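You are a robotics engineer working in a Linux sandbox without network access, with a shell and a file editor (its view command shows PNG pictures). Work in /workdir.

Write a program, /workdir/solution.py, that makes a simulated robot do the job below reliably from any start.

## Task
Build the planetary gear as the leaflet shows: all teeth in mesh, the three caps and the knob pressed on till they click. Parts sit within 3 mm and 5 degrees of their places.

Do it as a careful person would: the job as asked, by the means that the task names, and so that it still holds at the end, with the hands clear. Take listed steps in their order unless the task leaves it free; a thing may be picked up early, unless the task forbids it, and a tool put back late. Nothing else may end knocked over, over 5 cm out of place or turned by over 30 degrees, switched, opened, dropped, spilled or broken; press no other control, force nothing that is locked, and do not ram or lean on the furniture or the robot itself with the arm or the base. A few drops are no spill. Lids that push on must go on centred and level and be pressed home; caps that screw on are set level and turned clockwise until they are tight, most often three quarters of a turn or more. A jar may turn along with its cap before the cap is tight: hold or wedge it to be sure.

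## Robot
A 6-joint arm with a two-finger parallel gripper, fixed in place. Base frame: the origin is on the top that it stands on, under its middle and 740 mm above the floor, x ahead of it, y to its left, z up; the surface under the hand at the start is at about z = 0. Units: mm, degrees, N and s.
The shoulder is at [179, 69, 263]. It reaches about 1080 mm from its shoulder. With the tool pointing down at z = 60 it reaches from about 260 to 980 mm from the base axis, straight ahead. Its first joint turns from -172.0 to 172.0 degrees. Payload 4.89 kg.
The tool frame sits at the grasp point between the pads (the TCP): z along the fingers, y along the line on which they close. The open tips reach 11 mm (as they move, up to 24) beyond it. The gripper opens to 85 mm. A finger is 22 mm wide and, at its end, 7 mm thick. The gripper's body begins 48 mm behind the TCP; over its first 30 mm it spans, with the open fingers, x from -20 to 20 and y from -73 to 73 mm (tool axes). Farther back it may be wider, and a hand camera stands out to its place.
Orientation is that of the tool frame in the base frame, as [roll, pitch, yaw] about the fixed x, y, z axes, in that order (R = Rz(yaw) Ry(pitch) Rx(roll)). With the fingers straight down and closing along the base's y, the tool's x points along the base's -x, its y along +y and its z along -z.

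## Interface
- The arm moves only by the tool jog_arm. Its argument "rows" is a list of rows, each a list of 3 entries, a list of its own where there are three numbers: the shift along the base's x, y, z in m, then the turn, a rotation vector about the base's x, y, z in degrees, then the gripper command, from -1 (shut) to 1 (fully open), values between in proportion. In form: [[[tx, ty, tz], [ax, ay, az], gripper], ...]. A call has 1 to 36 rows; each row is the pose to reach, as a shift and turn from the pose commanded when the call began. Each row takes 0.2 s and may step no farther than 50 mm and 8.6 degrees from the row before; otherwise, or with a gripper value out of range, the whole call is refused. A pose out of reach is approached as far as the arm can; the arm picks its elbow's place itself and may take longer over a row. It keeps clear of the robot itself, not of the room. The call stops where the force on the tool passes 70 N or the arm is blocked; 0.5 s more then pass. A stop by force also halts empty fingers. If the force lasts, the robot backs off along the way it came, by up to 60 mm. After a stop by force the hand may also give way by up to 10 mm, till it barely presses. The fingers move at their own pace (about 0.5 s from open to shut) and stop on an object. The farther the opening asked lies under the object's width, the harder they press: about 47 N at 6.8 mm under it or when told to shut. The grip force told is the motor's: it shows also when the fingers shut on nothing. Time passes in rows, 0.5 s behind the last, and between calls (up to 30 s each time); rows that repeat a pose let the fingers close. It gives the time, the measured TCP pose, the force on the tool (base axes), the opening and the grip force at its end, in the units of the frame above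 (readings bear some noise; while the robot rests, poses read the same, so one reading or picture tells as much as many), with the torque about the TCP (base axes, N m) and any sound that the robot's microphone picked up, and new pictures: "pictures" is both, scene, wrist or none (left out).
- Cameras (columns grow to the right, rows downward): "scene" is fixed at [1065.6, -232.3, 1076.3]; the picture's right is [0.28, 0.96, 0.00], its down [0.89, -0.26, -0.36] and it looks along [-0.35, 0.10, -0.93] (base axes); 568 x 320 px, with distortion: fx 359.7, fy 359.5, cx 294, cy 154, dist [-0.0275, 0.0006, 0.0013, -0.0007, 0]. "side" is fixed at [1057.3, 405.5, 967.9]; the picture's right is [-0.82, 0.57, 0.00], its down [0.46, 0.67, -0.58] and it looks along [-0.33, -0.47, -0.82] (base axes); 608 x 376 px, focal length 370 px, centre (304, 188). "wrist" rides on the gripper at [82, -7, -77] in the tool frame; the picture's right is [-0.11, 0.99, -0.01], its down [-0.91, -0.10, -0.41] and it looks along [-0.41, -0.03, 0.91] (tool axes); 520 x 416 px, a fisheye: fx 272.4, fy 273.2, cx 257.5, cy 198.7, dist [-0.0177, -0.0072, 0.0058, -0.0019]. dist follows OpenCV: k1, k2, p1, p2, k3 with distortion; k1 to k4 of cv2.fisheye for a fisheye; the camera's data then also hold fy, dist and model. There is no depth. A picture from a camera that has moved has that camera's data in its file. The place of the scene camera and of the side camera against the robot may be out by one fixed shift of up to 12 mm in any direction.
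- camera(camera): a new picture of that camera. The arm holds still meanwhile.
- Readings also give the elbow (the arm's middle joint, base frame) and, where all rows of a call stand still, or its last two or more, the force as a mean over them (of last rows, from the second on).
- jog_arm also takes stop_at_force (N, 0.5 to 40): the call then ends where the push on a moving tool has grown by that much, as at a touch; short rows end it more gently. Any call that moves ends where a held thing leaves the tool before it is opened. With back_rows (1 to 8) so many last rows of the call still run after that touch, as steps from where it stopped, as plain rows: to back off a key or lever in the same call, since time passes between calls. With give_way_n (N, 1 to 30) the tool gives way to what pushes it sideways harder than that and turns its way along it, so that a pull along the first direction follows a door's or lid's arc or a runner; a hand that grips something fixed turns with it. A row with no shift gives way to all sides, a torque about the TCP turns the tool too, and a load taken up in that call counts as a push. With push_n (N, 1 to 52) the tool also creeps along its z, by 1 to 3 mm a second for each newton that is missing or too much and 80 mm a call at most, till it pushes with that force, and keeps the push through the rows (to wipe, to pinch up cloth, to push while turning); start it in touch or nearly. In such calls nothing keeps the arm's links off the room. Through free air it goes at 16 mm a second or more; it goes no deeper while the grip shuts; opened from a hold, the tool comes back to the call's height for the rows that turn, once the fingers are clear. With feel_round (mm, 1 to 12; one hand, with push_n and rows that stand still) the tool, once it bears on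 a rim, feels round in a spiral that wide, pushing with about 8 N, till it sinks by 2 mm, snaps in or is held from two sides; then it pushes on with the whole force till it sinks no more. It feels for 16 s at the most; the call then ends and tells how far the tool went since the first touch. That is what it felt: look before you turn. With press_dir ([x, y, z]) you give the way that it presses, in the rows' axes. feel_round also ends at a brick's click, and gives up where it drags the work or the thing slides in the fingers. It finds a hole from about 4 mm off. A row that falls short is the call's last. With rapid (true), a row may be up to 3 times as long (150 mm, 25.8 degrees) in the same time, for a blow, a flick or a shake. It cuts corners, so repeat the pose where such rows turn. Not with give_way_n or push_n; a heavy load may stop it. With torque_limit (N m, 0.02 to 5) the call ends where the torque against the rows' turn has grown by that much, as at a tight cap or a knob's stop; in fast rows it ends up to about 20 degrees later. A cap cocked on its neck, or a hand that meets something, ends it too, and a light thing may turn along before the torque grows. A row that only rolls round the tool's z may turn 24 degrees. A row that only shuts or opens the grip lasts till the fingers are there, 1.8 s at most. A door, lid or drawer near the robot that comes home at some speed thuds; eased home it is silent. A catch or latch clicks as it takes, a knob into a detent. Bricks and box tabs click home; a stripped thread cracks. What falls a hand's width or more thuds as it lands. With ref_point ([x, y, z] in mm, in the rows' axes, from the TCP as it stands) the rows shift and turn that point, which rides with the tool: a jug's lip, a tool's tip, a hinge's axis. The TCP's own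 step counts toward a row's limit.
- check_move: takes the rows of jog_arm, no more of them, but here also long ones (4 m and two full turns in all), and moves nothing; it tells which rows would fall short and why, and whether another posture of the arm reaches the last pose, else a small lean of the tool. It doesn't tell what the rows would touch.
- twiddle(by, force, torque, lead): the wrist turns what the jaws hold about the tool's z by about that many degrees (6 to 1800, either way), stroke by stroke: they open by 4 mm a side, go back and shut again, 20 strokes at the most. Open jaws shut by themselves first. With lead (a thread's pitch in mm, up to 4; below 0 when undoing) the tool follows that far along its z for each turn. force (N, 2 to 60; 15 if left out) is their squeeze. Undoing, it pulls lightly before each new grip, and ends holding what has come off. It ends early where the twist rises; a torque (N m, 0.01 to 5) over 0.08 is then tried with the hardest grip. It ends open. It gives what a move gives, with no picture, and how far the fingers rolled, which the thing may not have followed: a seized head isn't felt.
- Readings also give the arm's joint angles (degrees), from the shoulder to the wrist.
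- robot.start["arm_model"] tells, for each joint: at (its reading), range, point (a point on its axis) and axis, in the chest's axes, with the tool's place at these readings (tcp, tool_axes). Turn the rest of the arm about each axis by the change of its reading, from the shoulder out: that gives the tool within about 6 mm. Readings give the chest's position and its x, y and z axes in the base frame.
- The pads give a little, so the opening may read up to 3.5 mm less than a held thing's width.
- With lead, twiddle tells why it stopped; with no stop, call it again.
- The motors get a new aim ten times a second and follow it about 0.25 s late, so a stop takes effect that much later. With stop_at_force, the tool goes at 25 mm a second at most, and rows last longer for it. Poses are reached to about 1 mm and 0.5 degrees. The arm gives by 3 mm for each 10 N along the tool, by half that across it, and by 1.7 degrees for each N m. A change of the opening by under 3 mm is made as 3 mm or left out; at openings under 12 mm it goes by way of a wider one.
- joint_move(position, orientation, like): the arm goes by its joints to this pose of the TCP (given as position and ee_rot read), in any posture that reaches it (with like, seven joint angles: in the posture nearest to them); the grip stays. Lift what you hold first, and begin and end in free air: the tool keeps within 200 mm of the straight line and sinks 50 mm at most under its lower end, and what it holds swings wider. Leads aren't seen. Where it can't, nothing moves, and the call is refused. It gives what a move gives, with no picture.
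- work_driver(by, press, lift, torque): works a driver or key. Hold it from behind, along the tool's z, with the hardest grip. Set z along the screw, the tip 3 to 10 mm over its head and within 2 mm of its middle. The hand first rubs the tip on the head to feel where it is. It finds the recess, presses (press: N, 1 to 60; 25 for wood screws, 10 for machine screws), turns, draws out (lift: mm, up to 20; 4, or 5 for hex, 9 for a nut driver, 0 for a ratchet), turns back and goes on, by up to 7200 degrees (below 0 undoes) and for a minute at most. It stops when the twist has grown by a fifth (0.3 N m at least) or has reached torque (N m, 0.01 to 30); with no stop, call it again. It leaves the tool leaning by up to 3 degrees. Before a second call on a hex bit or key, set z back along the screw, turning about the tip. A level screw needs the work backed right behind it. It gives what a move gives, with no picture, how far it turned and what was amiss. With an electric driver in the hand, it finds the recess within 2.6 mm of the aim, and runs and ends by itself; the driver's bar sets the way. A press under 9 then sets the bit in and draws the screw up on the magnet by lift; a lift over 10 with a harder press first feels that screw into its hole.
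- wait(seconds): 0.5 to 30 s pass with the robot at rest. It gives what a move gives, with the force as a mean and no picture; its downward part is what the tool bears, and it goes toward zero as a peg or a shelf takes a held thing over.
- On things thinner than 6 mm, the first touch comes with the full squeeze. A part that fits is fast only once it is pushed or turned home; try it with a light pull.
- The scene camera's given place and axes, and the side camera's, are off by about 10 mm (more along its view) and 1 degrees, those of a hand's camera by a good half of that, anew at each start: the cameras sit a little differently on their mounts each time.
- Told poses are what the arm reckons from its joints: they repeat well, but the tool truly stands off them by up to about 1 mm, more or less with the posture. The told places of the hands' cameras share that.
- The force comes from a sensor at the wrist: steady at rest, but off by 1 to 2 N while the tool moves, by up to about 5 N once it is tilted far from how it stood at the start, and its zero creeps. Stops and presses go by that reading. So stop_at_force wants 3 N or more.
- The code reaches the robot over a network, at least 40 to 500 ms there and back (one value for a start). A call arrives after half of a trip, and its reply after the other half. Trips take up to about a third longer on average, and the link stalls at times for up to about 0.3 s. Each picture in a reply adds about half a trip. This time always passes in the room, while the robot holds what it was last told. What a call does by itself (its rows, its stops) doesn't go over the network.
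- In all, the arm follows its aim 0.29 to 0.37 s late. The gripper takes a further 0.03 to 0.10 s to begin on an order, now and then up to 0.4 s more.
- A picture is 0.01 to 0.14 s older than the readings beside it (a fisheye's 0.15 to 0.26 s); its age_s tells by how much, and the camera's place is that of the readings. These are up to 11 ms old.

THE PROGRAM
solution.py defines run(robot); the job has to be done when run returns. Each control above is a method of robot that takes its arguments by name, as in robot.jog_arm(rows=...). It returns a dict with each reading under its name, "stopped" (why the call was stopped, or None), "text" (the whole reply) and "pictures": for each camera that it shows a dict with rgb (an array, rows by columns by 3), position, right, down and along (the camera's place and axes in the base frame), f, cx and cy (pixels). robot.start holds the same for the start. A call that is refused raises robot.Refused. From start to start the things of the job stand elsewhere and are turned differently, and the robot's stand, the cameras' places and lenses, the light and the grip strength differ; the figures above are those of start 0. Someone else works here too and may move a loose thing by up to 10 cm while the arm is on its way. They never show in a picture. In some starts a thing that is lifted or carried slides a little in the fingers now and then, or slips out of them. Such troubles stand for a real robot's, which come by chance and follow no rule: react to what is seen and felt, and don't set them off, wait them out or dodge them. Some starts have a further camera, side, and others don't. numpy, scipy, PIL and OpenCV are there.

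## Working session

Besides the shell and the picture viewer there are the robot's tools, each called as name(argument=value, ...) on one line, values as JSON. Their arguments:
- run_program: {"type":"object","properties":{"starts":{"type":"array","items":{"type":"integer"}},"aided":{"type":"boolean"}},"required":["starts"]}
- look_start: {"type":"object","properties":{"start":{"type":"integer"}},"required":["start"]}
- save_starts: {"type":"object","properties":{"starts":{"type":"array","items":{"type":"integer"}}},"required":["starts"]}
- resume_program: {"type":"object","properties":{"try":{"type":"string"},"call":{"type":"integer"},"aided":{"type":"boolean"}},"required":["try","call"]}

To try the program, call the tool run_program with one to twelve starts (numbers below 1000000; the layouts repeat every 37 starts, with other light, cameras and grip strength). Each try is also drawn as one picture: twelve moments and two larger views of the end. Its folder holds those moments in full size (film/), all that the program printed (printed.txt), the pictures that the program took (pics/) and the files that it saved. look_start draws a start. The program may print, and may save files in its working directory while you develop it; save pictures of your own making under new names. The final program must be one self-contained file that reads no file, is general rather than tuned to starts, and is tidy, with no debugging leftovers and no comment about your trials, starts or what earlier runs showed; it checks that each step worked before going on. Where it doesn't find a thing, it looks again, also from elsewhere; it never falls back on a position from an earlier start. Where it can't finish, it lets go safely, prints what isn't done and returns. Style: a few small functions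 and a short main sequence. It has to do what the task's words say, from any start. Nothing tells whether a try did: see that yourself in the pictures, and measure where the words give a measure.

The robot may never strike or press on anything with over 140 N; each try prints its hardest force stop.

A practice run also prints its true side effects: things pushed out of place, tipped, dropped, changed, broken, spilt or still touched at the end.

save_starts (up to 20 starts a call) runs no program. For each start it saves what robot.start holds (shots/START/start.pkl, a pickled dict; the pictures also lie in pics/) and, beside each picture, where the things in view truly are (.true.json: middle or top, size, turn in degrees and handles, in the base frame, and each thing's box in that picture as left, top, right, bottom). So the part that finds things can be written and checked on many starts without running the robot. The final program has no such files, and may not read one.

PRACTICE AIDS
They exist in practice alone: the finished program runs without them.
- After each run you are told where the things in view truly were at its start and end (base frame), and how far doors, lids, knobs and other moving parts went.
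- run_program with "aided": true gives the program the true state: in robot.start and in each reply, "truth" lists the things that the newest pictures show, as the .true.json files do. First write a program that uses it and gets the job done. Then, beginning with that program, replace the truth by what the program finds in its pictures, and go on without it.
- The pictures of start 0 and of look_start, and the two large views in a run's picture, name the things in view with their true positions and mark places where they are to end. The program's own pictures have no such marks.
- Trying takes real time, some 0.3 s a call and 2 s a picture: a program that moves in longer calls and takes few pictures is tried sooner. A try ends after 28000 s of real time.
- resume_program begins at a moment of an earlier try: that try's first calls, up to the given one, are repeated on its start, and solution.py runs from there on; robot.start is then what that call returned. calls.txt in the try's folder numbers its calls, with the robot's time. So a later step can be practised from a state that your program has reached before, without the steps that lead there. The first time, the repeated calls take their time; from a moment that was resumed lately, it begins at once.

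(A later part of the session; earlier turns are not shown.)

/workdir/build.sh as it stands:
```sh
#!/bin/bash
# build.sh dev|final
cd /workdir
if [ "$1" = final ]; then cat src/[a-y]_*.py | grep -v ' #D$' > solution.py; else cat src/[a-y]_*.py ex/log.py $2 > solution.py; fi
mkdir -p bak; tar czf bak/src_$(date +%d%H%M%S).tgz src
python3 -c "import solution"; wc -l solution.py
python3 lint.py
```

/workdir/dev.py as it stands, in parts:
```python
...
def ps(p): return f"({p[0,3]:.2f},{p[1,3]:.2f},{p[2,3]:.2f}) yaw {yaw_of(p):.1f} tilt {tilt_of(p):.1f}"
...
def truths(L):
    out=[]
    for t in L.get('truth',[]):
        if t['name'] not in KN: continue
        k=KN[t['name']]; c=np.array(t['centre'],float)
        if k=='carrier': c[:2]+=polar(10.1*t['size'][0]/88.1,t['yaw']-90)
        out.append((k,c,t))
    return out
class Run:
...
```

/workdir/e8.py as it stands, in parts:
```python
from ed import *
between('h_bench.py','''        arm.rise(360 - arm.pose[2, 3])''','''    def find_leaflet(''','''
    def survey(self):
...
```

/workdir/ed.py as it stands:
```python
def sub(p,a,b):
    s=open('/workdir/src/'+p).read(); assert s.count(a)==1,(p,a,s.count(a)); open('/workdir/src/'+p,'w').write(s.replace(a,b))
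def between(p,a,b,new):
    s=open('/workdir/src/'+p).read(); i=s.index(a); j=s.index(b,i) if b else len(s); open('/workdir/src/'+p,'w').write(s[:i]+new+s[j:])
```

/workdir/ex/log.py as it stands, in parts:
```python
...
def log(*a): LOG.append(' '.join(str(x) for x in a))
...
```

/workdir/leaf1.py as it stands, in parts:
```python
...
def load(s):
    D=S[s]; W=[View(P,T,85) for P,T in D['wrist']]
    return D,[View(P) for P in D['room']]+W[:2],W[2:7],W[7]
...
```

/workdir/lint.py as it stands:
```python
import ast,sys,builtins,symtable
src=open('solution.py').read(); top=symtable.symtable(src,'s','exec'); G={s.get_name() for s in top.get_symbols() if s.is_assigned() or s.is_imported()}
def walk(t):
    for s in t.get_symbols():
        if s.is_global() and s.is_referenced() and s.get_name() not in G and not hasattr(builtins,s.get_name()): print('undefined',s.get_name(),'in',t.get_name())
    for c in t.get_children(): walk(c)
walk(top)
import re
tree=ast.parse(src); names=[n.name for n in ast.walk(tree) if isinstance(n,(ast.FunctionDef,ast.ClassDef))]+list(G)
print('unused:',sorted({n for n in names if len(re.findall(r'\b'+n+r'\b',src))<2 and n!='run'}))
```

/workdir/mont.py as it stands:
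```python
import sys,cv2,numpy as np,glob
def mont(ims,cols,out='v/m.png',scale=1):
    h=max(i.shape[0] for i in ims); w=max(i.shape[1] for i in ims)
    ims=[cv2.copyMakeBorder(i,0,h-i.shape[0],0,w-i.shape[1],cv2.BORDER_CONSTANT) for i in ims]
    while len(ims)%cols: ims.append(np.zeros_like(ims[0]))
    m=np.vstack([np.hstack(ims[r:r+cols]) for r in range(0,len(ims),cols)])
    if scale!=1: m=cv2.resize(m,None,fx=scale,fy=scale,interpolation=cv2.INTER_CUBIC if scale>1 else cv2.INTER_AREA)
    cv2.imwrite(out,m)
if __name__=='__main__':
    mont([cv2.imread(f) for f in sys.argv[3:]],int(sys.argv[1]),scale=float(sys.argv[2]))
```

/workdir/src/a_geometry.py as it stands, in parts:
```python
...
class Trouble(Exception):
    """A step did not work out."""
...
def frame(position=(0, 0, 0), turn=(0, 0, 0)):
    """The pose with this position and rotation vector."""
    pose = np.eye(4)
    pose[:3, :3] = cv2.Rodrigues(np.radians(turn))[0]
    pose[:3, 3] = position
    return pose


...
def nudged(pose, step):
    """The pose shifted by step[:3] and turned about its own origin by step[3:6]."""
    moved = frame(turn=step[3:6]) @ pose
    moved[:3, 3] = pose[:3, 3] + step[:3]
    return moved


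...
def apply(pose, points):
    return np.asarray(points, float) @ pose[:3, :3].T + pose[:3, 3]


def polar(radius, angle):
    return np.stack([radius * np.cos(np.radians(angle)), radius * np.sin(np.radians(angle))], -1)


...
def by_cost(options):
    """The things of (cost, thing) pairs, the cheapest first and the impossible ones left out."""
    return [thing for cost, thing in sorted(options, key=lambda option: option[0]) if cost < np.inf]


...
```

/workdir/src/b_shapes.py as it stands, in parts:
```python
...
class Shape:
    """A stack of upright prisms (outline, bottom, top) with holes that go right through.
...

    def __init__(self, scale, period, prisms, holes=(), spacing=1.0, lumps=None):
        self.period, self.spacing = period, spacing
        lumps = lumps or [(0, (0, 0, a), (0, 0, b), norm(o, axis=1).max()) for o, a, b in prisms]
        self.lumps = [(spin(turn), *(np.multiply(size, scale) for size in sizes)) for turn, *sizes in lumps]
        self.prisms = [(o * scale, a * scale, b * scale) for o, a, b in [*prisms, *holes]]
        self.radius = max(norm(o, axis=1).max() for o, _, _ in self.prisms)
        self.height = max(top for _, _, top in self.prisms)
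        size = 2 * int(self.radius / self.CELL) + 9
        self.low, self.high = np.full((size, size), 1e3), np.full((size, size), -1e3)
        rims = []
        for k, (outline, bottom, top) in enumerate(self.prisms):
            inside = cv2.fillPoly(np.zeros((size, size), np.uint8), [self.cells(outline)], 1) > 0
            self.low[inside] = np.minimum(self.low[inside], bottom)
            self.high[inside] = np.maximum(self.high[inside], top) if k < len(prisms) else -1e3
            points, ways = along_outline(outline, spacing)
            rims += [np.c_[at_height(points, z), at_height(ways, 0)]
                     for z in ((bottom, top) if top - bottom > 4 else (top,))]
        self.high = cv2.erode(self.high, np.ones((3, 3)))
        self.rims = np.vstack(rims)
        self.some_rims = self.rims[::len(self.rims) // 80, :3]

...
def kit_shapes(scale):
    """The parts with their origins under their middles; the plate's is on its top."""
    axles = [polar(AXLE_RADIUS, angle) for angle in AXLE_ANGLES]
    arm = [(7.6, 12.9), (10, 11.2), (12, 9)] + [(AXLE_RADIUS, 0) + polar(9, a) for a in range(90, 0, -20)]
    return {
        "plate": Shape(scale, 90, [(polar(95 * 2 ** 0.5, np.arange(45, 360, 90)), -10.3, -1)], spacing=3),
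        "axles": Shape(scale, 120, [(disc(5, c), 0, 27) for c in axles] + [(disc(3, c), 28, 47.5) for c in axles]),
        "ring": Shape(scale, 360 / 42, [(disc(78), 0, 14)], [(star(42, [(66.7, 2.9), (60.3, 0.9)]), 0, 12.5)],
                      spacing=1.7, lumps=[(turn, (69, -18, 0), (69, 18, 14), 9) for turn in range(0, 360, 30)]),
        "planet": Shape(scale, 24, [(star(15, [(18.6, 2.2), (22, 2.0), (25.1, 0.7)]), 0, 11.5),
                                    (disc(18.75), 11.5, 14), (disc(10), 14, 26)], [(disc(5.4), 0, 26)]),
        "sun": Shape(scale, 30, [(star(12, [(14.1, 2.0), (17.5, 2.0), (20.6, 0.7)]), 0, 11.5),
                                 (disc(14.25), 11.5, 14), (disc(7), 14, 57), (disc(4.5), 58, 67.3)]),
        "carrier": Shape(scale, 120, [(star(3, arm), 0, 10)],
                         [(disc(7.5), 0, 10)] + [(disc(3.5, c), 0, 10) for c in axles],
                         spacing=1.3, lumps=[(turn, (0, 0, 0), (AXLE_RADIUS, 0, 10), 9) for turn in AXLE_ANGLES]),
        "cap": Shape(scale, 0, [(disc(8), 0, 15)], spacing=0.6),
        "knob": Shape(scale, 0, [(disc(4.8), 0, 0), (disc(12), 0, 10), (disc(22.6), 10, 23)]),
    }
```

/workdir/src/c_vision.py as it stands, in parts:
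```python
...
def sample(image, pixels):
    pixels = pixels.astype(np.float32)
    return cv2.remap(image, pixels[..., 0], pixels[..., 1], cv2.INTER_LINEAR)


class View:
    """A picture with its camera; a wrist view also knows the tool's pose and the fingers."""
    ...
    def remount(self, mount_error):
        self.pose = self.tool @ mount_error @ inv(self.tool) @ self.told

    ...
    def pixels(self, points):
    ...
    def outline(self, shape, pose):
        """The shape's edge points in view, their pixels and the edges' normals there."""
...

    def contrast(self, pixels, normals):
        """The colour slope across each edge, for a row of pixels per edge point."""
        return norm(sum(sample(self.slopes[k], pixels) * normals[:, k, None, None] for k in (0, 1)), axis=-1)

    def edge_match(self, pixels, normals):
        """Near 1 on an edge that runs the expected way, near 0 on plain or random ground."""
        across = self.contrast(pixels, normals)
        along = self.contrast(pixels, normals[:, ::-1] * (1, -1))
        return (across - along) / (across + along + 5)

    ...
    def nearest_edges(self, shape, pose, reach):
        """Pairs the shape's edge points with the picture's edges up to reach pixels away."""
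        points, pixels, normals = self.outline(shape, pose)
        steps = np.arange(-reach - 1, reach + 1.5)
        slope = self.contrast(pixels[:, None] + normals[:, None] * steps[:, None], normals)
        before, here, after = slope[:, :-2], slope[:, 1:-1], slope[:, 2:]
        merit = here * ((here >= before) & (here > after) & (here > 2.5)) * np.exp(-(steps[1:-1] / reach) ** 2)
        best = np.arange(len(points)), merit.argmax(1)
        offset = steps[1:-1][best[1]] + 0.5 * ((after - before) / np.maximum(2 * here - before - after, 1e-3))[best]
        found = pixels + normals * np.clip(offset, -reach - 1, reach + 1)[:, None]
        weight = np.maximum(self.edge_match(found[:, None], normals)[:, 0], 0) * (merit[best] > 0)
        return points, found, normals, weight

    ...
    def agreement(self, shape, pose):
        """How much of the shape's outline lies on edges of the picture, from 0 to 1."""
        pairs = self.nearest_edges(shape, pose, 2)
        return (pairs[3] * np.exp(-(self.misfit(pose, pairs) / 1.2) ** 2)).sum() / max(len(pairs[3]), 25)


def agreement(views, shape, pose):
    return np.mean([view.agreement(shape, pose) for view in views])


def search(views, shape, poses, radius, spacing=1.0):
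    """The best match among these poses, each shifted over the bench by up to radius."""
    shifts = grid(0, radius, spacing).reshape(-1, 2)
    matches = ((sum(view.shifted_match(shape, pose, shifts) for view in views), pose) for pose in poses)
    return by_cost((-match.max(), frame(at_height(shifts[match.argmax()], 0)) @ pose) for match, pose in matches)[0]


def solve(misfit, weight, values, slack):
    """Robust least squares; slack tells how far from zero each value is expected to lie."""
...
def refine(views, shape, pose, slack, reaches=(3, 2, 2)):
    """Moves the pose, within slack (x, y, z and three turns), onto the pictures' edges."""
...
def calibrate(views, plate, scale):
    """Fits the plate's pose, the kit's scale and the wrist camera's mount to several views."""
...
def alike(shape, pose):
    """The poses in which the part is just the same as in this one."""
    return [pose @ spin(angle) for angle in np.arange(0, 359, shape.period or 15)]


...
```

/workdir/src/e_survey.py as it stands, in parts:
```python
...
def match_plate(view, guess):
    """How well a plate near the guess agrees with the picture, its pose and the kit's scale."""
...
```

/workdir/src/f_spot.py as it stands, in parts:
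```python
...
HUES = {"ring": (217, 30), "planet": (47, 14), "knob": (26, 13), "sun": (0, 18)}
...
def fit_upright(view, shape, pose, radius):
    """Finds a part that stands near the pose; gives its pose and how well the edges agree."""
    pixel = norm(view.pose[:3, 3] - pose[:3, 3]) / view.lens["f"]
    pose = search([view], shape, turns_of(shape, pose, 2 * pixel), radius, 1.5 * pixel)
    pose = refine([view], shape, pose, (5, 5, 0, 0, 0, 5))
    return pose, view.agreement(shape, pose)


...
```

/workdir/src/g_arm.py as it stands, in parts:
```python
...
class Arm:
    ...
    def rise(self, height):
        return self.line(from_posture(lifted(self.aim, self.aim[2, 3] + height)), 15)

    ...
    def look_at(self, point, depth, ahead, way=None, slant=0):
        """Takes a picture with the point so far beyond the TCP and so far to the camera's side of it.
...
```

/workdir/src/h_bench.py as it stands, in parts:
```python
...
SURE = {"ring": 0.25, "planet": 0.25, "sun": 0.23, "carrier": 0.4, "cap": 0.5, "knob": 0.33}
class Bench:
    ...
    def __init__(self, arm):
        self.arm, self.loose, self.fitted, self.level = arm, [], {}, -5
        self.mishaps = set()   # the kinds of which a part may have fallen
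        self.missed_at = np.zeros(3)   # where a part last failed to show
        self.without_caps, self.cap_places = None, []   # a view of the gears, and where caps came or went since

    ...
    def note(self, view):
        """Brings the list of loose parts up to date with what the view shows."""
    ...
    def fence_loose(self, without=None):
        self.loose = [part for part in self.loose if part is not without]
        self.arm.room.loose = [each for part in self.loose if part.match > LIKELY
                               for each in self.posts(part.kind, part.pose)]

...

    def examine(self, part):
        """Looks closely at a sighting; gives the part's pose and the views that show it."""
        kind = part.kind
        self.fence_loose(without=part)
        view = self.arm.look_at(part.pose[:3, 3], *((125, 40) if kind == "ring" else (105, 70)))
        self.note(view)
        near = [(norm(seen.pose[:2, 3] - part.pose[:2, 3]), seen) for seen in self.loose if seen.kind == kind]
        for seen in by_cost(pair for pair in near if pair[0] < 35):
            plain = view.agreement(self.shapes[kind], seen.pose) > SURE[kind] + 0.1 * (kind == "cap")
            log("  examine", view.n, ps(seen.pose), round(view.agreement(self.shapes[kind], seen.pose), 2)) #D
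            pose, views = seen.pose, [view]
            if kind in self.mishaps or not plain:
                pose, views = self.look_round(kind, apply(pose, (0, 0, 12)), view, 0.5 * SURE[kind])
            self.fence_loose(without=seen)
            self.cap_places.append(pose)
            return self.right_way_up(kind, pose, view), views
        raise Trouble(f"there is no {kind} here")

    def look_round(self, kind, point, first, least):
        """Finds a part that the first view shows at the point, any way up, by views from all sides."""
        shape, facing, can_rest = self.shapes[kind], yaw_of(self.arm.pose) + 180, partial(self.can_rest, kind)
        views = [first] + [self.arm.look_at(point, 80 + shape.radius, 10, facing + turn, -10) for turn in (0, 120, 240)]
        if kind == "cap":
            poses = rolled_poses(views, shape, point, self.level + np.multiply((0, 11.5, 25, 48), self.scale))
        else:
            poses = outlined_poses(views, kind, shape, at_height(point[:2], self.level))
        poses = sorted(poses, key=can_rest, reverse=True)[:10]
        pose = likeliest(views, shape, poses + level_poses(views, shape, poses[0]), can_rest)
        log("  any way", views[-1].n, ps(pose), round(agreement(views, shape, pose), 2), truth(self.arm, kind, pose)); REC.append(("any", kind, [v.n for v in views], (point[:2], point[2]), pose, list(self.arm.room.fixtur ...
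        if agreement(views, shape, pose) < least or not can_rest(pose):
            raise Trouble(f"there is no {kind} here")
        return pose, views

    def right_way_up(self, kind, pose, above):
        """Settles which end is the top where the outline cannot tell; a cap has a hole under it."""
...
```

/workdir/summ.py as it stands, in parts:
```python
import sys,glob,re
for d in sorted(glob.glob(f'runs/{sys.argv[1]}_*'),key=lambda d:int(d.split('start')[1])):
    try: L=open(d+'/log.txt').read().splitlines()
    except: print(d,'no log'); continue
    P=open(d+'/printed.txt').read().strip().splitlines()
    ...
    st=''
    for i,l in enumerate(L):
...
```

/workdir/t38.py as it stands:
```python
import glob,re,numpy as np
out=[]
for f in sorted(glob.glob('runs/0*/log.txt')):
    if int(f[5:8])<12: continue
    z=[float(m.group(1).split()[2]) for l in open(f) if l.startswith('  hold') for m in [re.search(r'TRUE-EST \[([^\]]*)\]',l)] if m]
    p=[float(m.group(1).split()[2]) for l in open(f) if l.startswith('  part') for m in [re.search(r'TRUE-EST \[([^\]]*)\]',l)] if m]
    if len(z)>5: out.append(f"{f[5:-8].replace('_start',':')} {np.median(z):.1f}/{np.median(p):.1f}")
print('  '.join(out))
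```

View /workdir/v/edge.png

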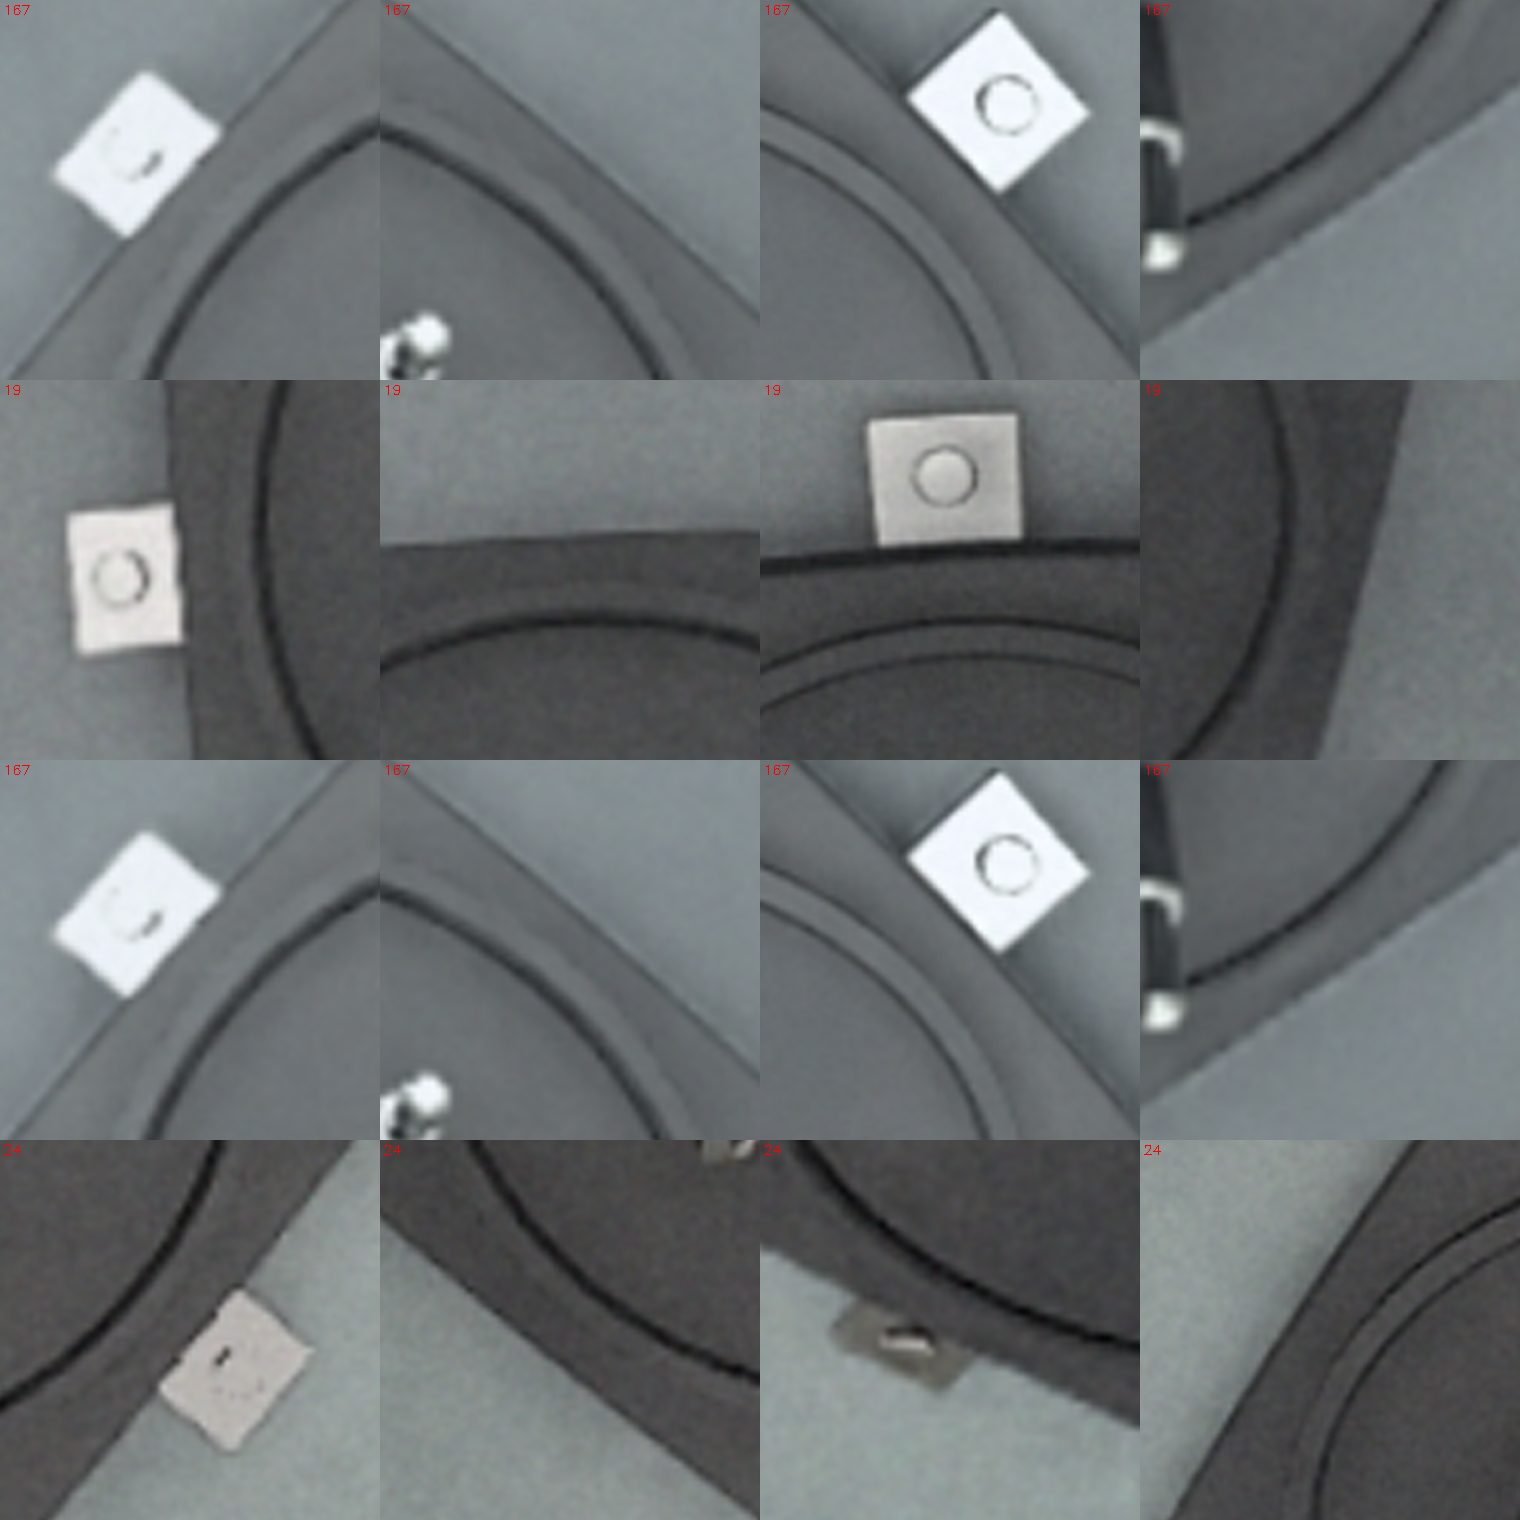

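```bash
cd /workdir && cat > t40.py <<'EOF'
from dev import *
import os
S=pickle.load(open('calset.pkl','rb')); T={}
for d in sorted(glob.glob('runs/0*')):
    s=d.split('start')[1]
    if not s.isdigit() or int(d[5:8])<12 or int(s)%37 in T or not os.path.exists(d+'/rec.pkl'): continue
    R=pickle.load(open(d+'/rec.pkl','rb'))
    A={k:t for L in R['shots'][:10] for k,c,t in truths(L) if k!='leaflet'}
    if len(A)<6: continue
    T[int(s)%37]=(np.mean([t['centre'][2]-t['size'][2]/2 for t in A.values()]),A['ring']['size'][0]/156)
pickle.dump(T,open('caltrue.pkl','wb')); print(len(T),T[19])
E=np.array([(D['plate'][2,3]-11.5*D['scale']-T[s%37][0],100*(D['scale']/T[s%37][1]-1)) for s,D in S.items()])
print(np.median(E,0),E.std(0),E.min(0),E.max(0))
EOF
python3 t40.py; cat > t41.py <<'EOF'
from dev import *
S=pickle.load(open('calset.pkl','rb')); T=pickle.load(open('caltrue.pkl','rb'))
sq=polar(95*2**.5,np.arange(45,360,90))
class Pol(View):
    def contrast(s,pixels,normals):
        g=sum(sample(s.slopes[k], pixels) * normals[:, k, None, None] for k in (0, 1))
        return norm(g,axis=-1)*((SIGN*g.sum(-1)>0) if pixels.shape[1]>1 and s.pol else 1)
    pol=False
def cal(views, plate, scale, mk, pol=False, zs=20):
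    values = np.zeros(13)
    slack = np.array([20, 20, zs, 0.02, 0.02, 10, 5, 5, 5, 0.7, 0.7, 0.7, 10])
    shape = mk(scale)
    for v in views: v.pol=False
    seen = [search([view], shape, [plate], 4, 1.5) for view in views]
    for v in views: v.pol=pol
    seen = [refine([view], shape, p, (9, 9, 9, 1, 1, 2), (9, 6, 4, 2)) for view,p in zip(views,seen)]
    for reach in (3, 4, 2, 2):
        grown = 1 + values[12] / 100
        shape = mk(scale * grown)
        pairs = [view.nearest_edges(shape, pose, reach) for view, pose in zip(views, seen)]
        def misfit(trial):
            for view in views: view.remount(frame(trial[6:9], trial[9:12]))
            return np.concatenate([v.misfit(nudged(plate, trial), p, (1 + trial[12] / 100) / grown) for v, p in zip(views, pairs)])
        values = solve(misfit, np.concatenate([p[3] for p in pairs]), values, slack)
        misfit(values)
        seen = [nudged(plate, values)] * len(views)
    return seen[0], scale * (1 + values[12] / 100), frame(values[6:9], values[9:12])
plain=lambda k:Shape(k,90,[(sq,-10.3,-1)],spacing=3)
SIGN=-1
if __name__=='__main__':
  for s in sorted(S,reverse=True)[int(sys.argv[1])::2]:
    D=S[s]; lv,sc=T[s%37]; out=[]
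    V=[Pol(P,t,85,D['err']) for P,t in D['views']]
    sh=plain(D['scale']); _,px,n=V[1].outline(sh,D['plate']); SIGN=np.sign(((px-px.mean(0))*n).sum())
    for pol,zs in ((False,20),(True,20),(False,0),(True,0)):
        p,k=D['plate'].copy(),D['scale']
        if not zs: p[2,3]=lv+11.5*sc
        for v in V: v.remount(D['err'])
        p,k,e=cal(V,p,k,plain,pol,zs)
        out+=[p[2,3]-11.5*k-lv,100*(k/sc-1),e[2,3]]
    print(s,SIGN,' '.join(f'{x:.2f}' for x in out),flush=True)
EOF
export OMP_NUM_THREADS=1; (timeout 500 python3 t41.py 0 > l0.txt 2>&1 &) ; timeout 500 python3 t41.py 1 > l1.txt 2>&1; sleep 8; cat l0.txt l1.txt | grep -E "^(167|157|43|1|34) "; cat l0.txt l1.txt | python3 -c "
import sys,numpy as np
np.set_printoptions(suppress=True,precision=2,linewidth=170)
A=np.loadtxt(sys.stdin); print(len(A)); print(np.median(A,0)[2:]); print(A.std(0)[2:]); print(A.min(0)[2:]); print(A.max(0)[2:])"
```

```text
37 (np.float64(-9.916666666666666), 1.0128205128205128)
[-0.34  0.61] [0.52 0.41] [-1.22 -0.08] [2.48 1.88]
167 -1.0 2.28 1.91 -10.45 -0.39 1.28 -4.42 -0.22 1.87 -8.71 -0.14 1.22 -4.51
43 -1.0 -0.30 1.04 3.60 -0.39 1.02 3.78 -0.13 1.04 3.42 -0.12 1.02 3.51
34 -1.0 -0.10 0.63 -2.59 -0.28 0.57 -2.21 -0.07 0.62 -2.58 -0.07 0.58 -2.46
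157 -1.0 0.33 0.61 -7.12 0.26 0.60 -7.03 -0.07 0.64 -6.82 -0.07 0.64 -6.80
1 -1.0 -0.39 1.26 4.05 -0.44 1.25 4.16 -0.14 1.24 3.85 -0.14 1.23 3.89
57
[-0.34  0.61 -2.59 -0.39  0.6  -2.14 -0.07  0.63 -2.58 -0.07  0.62 -2.46]
[0.51 0.41 4.89 0.38 0.38 4.8  0.05 0.4  4.87 0.05 0.39 4.79]
[ -1.21  -0.08 -11.56  -1.22  -0.09 -11.23  -0.22  -0.07 -11.31  -0.19  -0.16 -11.16]
[2.28 1.91 6.63 0.58 1.48 8.1  0.01 1.87 7.57 0.02 1.64 7.94]
```

```bash
cd /workdir && cat > e9.py <<'EOF'
from ed import *
sub('b_shapes.py','''    def __init__(self, scale, period, prisms, holes=(), spacing=1.0, lumps=None):
        self.period, self.spacing = period, spacing
''','''    def __init__(self, scale, period, prisms, holes=(), spacing=1.0, lumps=None, dark=False):
        self.period, self.spacing, self.dark = period, spacing, dark
''')
sub('b_shapes.py','-10.3, -1)], spacing=3),','-10.3, -1)], spacing=3, dark=True),')
between('c_vision.py','    def contrast(self','    def edge_match(','''    def contrast(self, pixels, normals, dark=False):
        """The colour slope across each edge, for a row of pixels per edge point; round a dark thing it must rise."""
        inwards = sum(sample(self.slopes[k], pixels) * normals[:, k, None, None] for k in (0, 1))
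        return norm(inwards, axis=-1) * (inwards.sum(-1) < 0 if dark else 1)

''')
sub('c_vision.py','* steps[:, None], normals)','* steps[:, None], normals, shape.dark)')
between('h_bench.py','    def examine(self','    def look_round(','''    def examine(self, part):
        """Looks closely at a sighting; gives the part's pose and the views that show it.

        Glare can leave nothing of a grey part but its outline.
        """
        kind, shape = part.kind, self.shapes[part.kind]
        self.fence_loose(without=part)
        view = self.arm.look_at(part.pose[:3, 3], *((125, 40) if kind == "ring" else (105, 70)))
        self.note(view)
        aways = [(norm(seen.pose[:2, 3] - part.pose[:2, 3]), seen) for seen in self.loose if seen.kind == kind]
        seen = next(iter(by_cost(pair for pair in aways if pair[0] < 35)), None)
        pose, views = seen.pose if seen else fit_upright(view, shape, part.pose, 14)[0], [view]
        plain = view.agreement(shape, pose) > SURE[kind] + 0.1 * (kind == "cap")
        log("  examine", view.n, ps(pose), round(view.agreement(shape, pose), 2), "" if seen else "NO BLOT") #D
        if not (seen or plain and kind not in HUES):
            raise Trouble(f"there is no {kind} here")
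        if kind in self.mishaps or not plain:
            pose, views = self.look_round(kind, apply(pose, (0, 0, 12)), view, 0.5 * SURE[kind])
        self.fence_loose(without=seen)
        self.cap_places.append(pose)
        return self.right_way_up(kind, pose, view), views

''')
EOF
python3 e9.py && ./build.sh dev && cat > t42.py <<'EOF'
from dev import *
S=pickle.load(open('calset.pkl','rb')); T=pickle.load(open('caltrue.pkl','rb'))
for s in sorted(S,reverse=True)[int(sys.argv[1])::2]:
    D=S[s]; lv,sc=T[s%37]
    V=[View(P,t,85) for P,t in D['views']]
    m,p,k=match_plate(V[0],D['plate'][:2,3]+(15,-20))
    for _ in range(2): p,k,e=calibrate(V,p,k)
    sh=kit_shapes(k); a=max(agreement(V,sh['axles'],q) for q in alike(sh['plate'],p))
    print(s,' '.join(f'{x:.2f}' for x in (m,a,p[2,3]-11.5*k-lv,100*(k/sc-1),*(p-D['plate'])[:2,3])),flush=True)
EOF
export OMP_NUM_THREADS=1; (timeout 550 python3 t42.py 0 > l0.txt 2>&1 &) ; timeout 550 python3 t42.py 1 > l1.txt 2>&1; sleep 15; cat l0.txt l1.txt | grep -E "^(167|157|43|1|34) "; cat l0.txt l1.txt | python3 -c "
import sys,numpy as np
np.set_printoptions(suppress=True,precision=2,linewidth=170)
A=np.loadtxt(sys.stdin); print(len(A)); print(np.median(A,0)[1:]); print(A.std(0)[1:]); print(A.min(0)[1:]); print(A.max(0)[1:])"; awk '$2>345 && $2<500' runs/034_start157/calls.txt | tr '\n' ';' | sed 's/ s jog_arm//g'; ls runs/034_start157/pics | grep png | tr '\n' ' ' | sed 's/_wrist.png//g'
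```

```text
1530 solution.py
unused: ['__getattr__']
167 0.51 0.43 -0.39 1.28 0.08 0.08
43 0.48 0.42 -0.39 1.02 -0.01 0.02
34 0.47 0.37 -0.28 0.57 -0.02 -0.04
157 0.67 0.40 0.27 0.60 -0.00 -0.01
1 0.59 0.44 -0.44 1.25 -0.00 -0.01
57
[ 0.64  0.42 -0.39  0.6   0.   -0.01]
[0.07 0.02 0.38 0.38 0.03 0.02]
[ 0.47  0.36 -1.22 -0.09 -0.12 -0.07]
[0.75 0.46 0.58 1.48 0.1  0.08]
168 345.8;169 347.1;170 347.8 s check_move;171 350.1;172 351.5;173 353.2;174 354.2;175 355.2;176 356.1;177 358.3;178 359.3;179 360.3;180 361.5;181 377.4;182 378.4;183 379.7;184 381.0;185 382.6;186 383.6;187 384.5;188 385.5;189 386.4;190 387.4;191 388.6;192 389.8;193 394.9;194 395.9;195 397.4;196 399.1;197 399.9 s check_move;198 402.9;199 405.6;200 407.2;201 408.9;202 409.2 s check_move;203 411.0;204 412.7;205 413.3 s check_move;206 415.9;207 417.2;208 419.5 s check_move;209 422.1;210 423.4;211 424.0 s check_move;212 425.1;213 426.5;214 426.9 s check_move;215 431.1;216 432.4;217 432.8 s check_move;218 436.6;219 438.1;220 468.2 s check_move;221 469.6;222 470.9;223 472.7;224 475.7;225 477.6;226 478.8;227 480.2;228 480.8 s check_move;229 483.8;230 485.2;231 486.8;232 487.7;233 488.7;234 489.7;235 493.1;236 494.7;237 496.3;238 496.5 s check_move;239 497.5;240 499.8;000_scene.png 000_side.png 000 002_scene.png 003_side.png 004 007 014 019 022 026 030 034 038 042 046 050 056 064 068 072 076 081 085 089 095 098 106 110 113 119 122 134 137 140 146 149 161 164 168 173 177 189 192 195 201 204 218 239 242 246 249 252 255 259 264 267 278 281 284 289 297 300 303 306 311 314 317 323 326 336 339 343 348 352 363 366 369 374 377 391 403 406 412 415 428 442 445 450 453 463 
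```

```bash
cd /workdir && P=runs/034_start157/pics; python3 mont.py 3 1 $(for n in 168 173 177 189 192 195 201 204 218 239 242 246; do echo $P/${n}_wrist.png; done)
```

```text
(no output)
```

View /workdir/v/m.png

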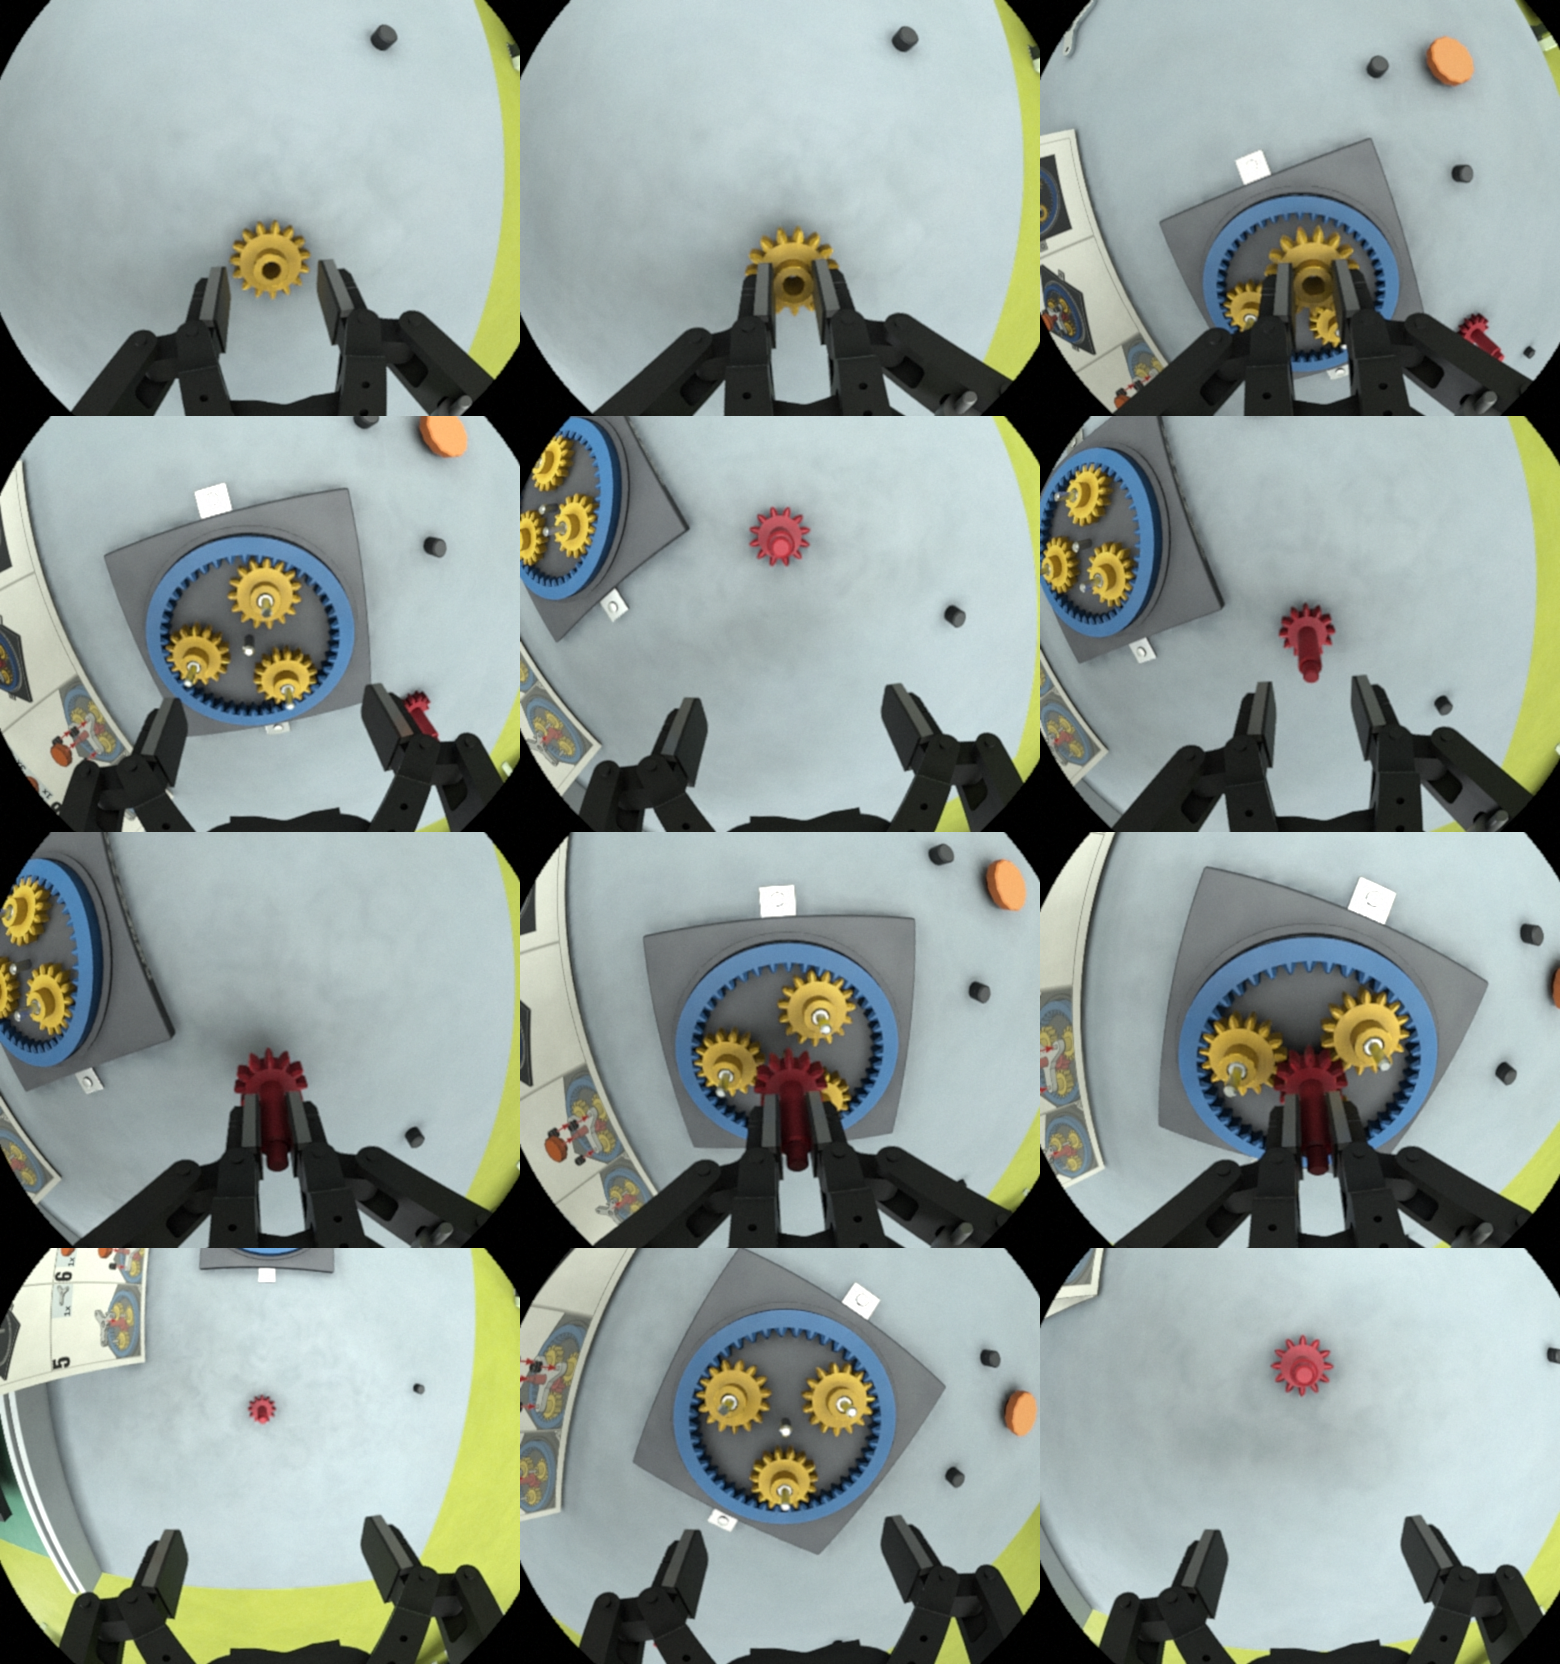

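run_program(starts=[167,43,114], aided=true)

```text
start 167: the program ran to its end; ended at 684 s after 354 calls; force stops 0; side effects: none; picture: runs/037_start167/film.png
truly, at the start (base frame, mm): ring gear middle [585.0, -66.0, -3.0], turned 79.0 degrees; planet gear middle [539.0, 74.0, 3.0], turned -155.0 degrees; planet gear middle [806.0, 376.0, 3.0], turned 53.0 degrees; planet gear middle [556.0, 323.0, 3.0], turned -106.0 degrees; sun gear middle [944.0, -59.0, 25.0], turned 76.0 degrees; planet carrier middle [546.0, 453.0, -5.0], turned -76.0 degrees; axle cap middle [790.0, 115.0, -2.0], turned 56.0 degrees; axle cap middle [782.0, 303.0, -2.0], turned 129.0 degrees; axle cap middle [681.0, 554.0, -2.0], turned -144.0 degrees; drive knob middle [792.0, 43.0, 2.0], turned 93.0 degrees
truly, at the end (base frame, mm): ring gear middle [675.0, 208.0, 10.0], turned 143.0 degrees; planet gear middle [634.0, 204.0, 16.0], turned -134.0 degrees; planet gear middle [693.0, 244.0, 16.0], turned -39.0 degrees; planet gear middle [698.0, 174.0, 16.0], turned 153.0 degrees; sun gear middle [676.0, 207.0, 37.0], turned 104.0 degrees; planet carrier middle [682.0, 199.0, 34.0], turned -146.0 degrees; axle cap middle [699.0, 173.0, 48.0], turned 28.0 degrees; axle cap middle [634.0, 204.0, 48.0], turned 132.0 degrees; axle cap middle [693.0, 244.0, 48.0], turned -48.0 degrees; drive knob middle [676.0, 207.0, 74.0], turned 116.0 degrees; gear leaflet middle [383.0, 221.0, 117.0], turned 91.0 degrees
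Going on with the planet: the planet seems to have moved.
The planetary gear is built.

start 43: the program ran to its end; ended at 682 s after 327 calls; force stops 0; side effects: none; picture: runs/037_start43/film.png
truly, at the start (base frame, mm): ring gear middle [271.0, 826.0, 2.0], turned -14.0 degrees; planet gear middle [89.0, 157.0, 8.0], turned -128.0 degrees; planet gear middle [59.0, 589.0, 8.0], turned 106.0 degrees; planet gear middle [26.0, 366.0, 8.0], turned 122.0 degrees; sun gear middle [335.0, 413.0, 30.0], turned -64.0 degrees; planet carrier middle [374.0, 182.0, 0.0], turned -102.0 degrees; axle cap middle [341.0, 611.0, 3.0], turned 126.0 degrees; axle cap middle [213.0, 963.0, 3.0], turned -6.0 degrees; axle cap middle [149.0, 763.0, 3.0], turned -22.0 degrees; drive knob middle [250.0, 279.0, 7.0], turned -167.0 degrees
truly, at the end (base frame, mm): ring gear middle [216.0, 581.0, 14.0], turned -122.0 degrees; planet gear middle [197.0, 542.0, 21.0], turned -145.0 degrees; planet gear middle [259.0, 585.0, 21.0], turned 118.0 degrees; planet gear middle [191.0, 617.0, 21.0], turned 69.0 degrees; sun gear middle [216.0, 581.0, 43.0], turned -46.0 degrees; planet carrier middle [227.0, 582.0, 40.0], turned -85.0 degrees; axle cap middle [258.0, 585.0, 55.0], turned 71.0 degrees; axle cap middle [197.0, 542.0, 55.0], turned -31.0 degrees; axle cap middle [191.0, 617.0, 55.0], turned 46.0 degrees; drive knob middle [216.0, 581.0, 82.0], turned -121.0 degrees; gear leaflet middle [494.0, 599.0, 126.0], turned -83.0 degrees
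The planetary gear is built.

start 114: the program ran to its end; ended at 503 s after 299 calls; force stops 0; side effects: none; picture: runs/037_start114/film.png
truly, at the start (base frame, mm): ring gear middle [876.0, -349.0, 4.0], turned -177.0 degrees; planet gear middle [447.0, -419.0, 10.0], turned 6.0 degrees; planet gear middle [408.0, -233.0, 10.0], turned 36.0 degrees; planet gear middle [359.0, -389.0, 10.0], turned 53.0 degrees; sun gear middle [585.0, -433.0, 33.0], turned 155.0 degrees; planet carrier middle [259.0, -231.0, 2.0], turned -1.0 degrees; axle cap middle [729.0, 0.0, 5.0], turned 112.0 degrees; axle cap middle [742.0, -344.0, 5.0], turned 24.0 degrees; axle cap middle [594.0, -143.0, 5.0], turned 146.0 degrees; drive knob middle [494.0, -103.0, 9.0], turned 123.0 degrees
truly, at the end (base frame, mm): ring gear middle [541.0, -292.0, 17.0], turned 155.0 degrees; planet gear middle [579.0, -271.0, 23.0], turned 62.0 degrees; planet gear middle [539.0, -335.0, 23.0], turned -34.0 degrees; planet gear middle [505.0, -268.0, 23.0], turned 62.0 degrees; sun gear middle [541.0, -292.0, 46.0], turned 165.0 degrees; planet carrier middle [532.0, -286.0, 43.0], turned 58.0 degrees; axle cap middle [505.0, -268.0, 57.0], turned 41.0 degrees; axle cap middle [579.0, -271.0, 57.0], turned 126.0 degrees; axle cap middle [539.0, -334.0, 57.0], turned 25.0 degrees; drive knob middle [541.0, -292.0, 84.0], turned 97.0 degrees; gear leaflet middle [530.0, -570.0, 136.0], turned 178.0 degrees
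The planetary gear is built.
```

```bash
cd /workdir && python3 summ.py 037 x; python3 t38.py | grep -o "037:.*"; grep -H "NO BLOT" runs/037_*/log.txt; for d in runs/037_*; do echo $d $(grep "  seated" $d/log.txt | sed -E 's/^[^]]*\] ([0-9.]+).*/\1/'); done; cat > t43.py <<'EOF'
from dev import *
R=Run('036_start167')
for n in (82,96,117,130):
    p,m=fit_upright(R.view(n),R.shapes['cap'],frame((793,119,R.level)),14); print(n,ps(p),round(m,2))
EOF
python3 t43.py; ./build.sh final; awk 'length>120' solution.py | wc -l; cp solution.py final_038.py; diff final_034.py solution.py | grep -c '^[<>]'
```

```text
037_start43 | The planetary gear is built. | felt 6 cpu 52.0
037_start114 | The planetary gear is built. | felt 6 cpu 53.7
037_start167 | The planetary gear is built. | felt 4 cpu 116.
      planet 0 the planet seems to have moved 139.1 None
037:114 0.3/-0.1  037:167 0.8/-0.1  037:43 -0.8/-0.5
runs/037_start114 0.32 0.34 0.35 0.35 0.31 0.5 0.41 0.41 0.46 0.36
runs/037_start167 0.34 0.05 0.38 0.36 0.36 0.29 0.53 0.52 0.44 0.41 0.35
runs/037_start43 0.26 0.34 0.34 0.33 0.33 0.53 0.52 0.49 0.57 0.39
82 (789.37,117.07,-7.44) yaw 8.1 tilt 0.0 0.69
96 (787.83,114.26,-7.44) yaw 0.4 tilt 0.0 0.62
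117 (788.00,114.47,-7.44) yaw 5.7 tilt 0.0 0.67
130 (787.85,114.43,-7.44) yaw 9.2 tilt 0.0 0.68
1460 solution.py
unused: []
0
43
```

```bash
cd /workdir && python3 - <<'EOF'
from ed import *
sub('h_bench.py','''        plain = view.agreement(shape, pose) > SURE[kind] + 0.1 * (kind == "cap")
''','''        match = view.agreement(shape, pose)
''')
sub('h_bench.py','if not (seen or plain and kind not in HUES):','if not seen and (kind in HUES or match < SURE[kind]):')
sub('h_bench.py','if kind in self.mishaps or not plain:','if kind in self.mishaps or match < SURE[kind] + 0.1 * (kind == "cap"):')
EOF
./build.sh final; awk 'length>120' solution.py | wc -l; cp solution.py final_038.py; sed -n '/def examine/,/def look_round/p' solution.py
```

```text
1460 solution.py
unused: []
0
    def examine(self, part):
        """Looks closely at a sighting; gives the part's pose and the views that show it.

        Glare can leave nothing of a grey part but its outline.
        """
        kind, shape = part.kind, self.shapes[part.kind]
        self.fence_loose(without=part)
        view = self.arm.look_at(part.pose[:3, 3], *((125, 40) if kind == "ring" else (105, 70)))
        self.note(view)
        aways = [(norm(seen.pose[:2, 3] - part.pose[:2, 3]), seen) for seen in self.loose if seen.kind == kind]
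        seen = next(iter(by_cost(pair for pair in aways if pair[0] < 35)), None)
        pose, views = seen.pose if seen else fit_upright(view, shape, part.pose, 14)[0], [view]
        match = view.agreement(shape, pose)
        if not seen and (kind in HUES or match < SURE[kind]):
            raise Trouble(f"there is no {kind} here")
        if kind in self.mishaps or match < SURE[kind] + 0.1 * (kind == "cap"):
            pose, views = self.look_round(kind, apply(pose, (0, 0, 12)), view, 0.5 * SURE[kind])
        self.fence_loose(without=seen)
        self.cap_places.append(pose)
        return self.right_way_up(kind, pose, view), views

    def look_round(self, kind, point, first, least):
```

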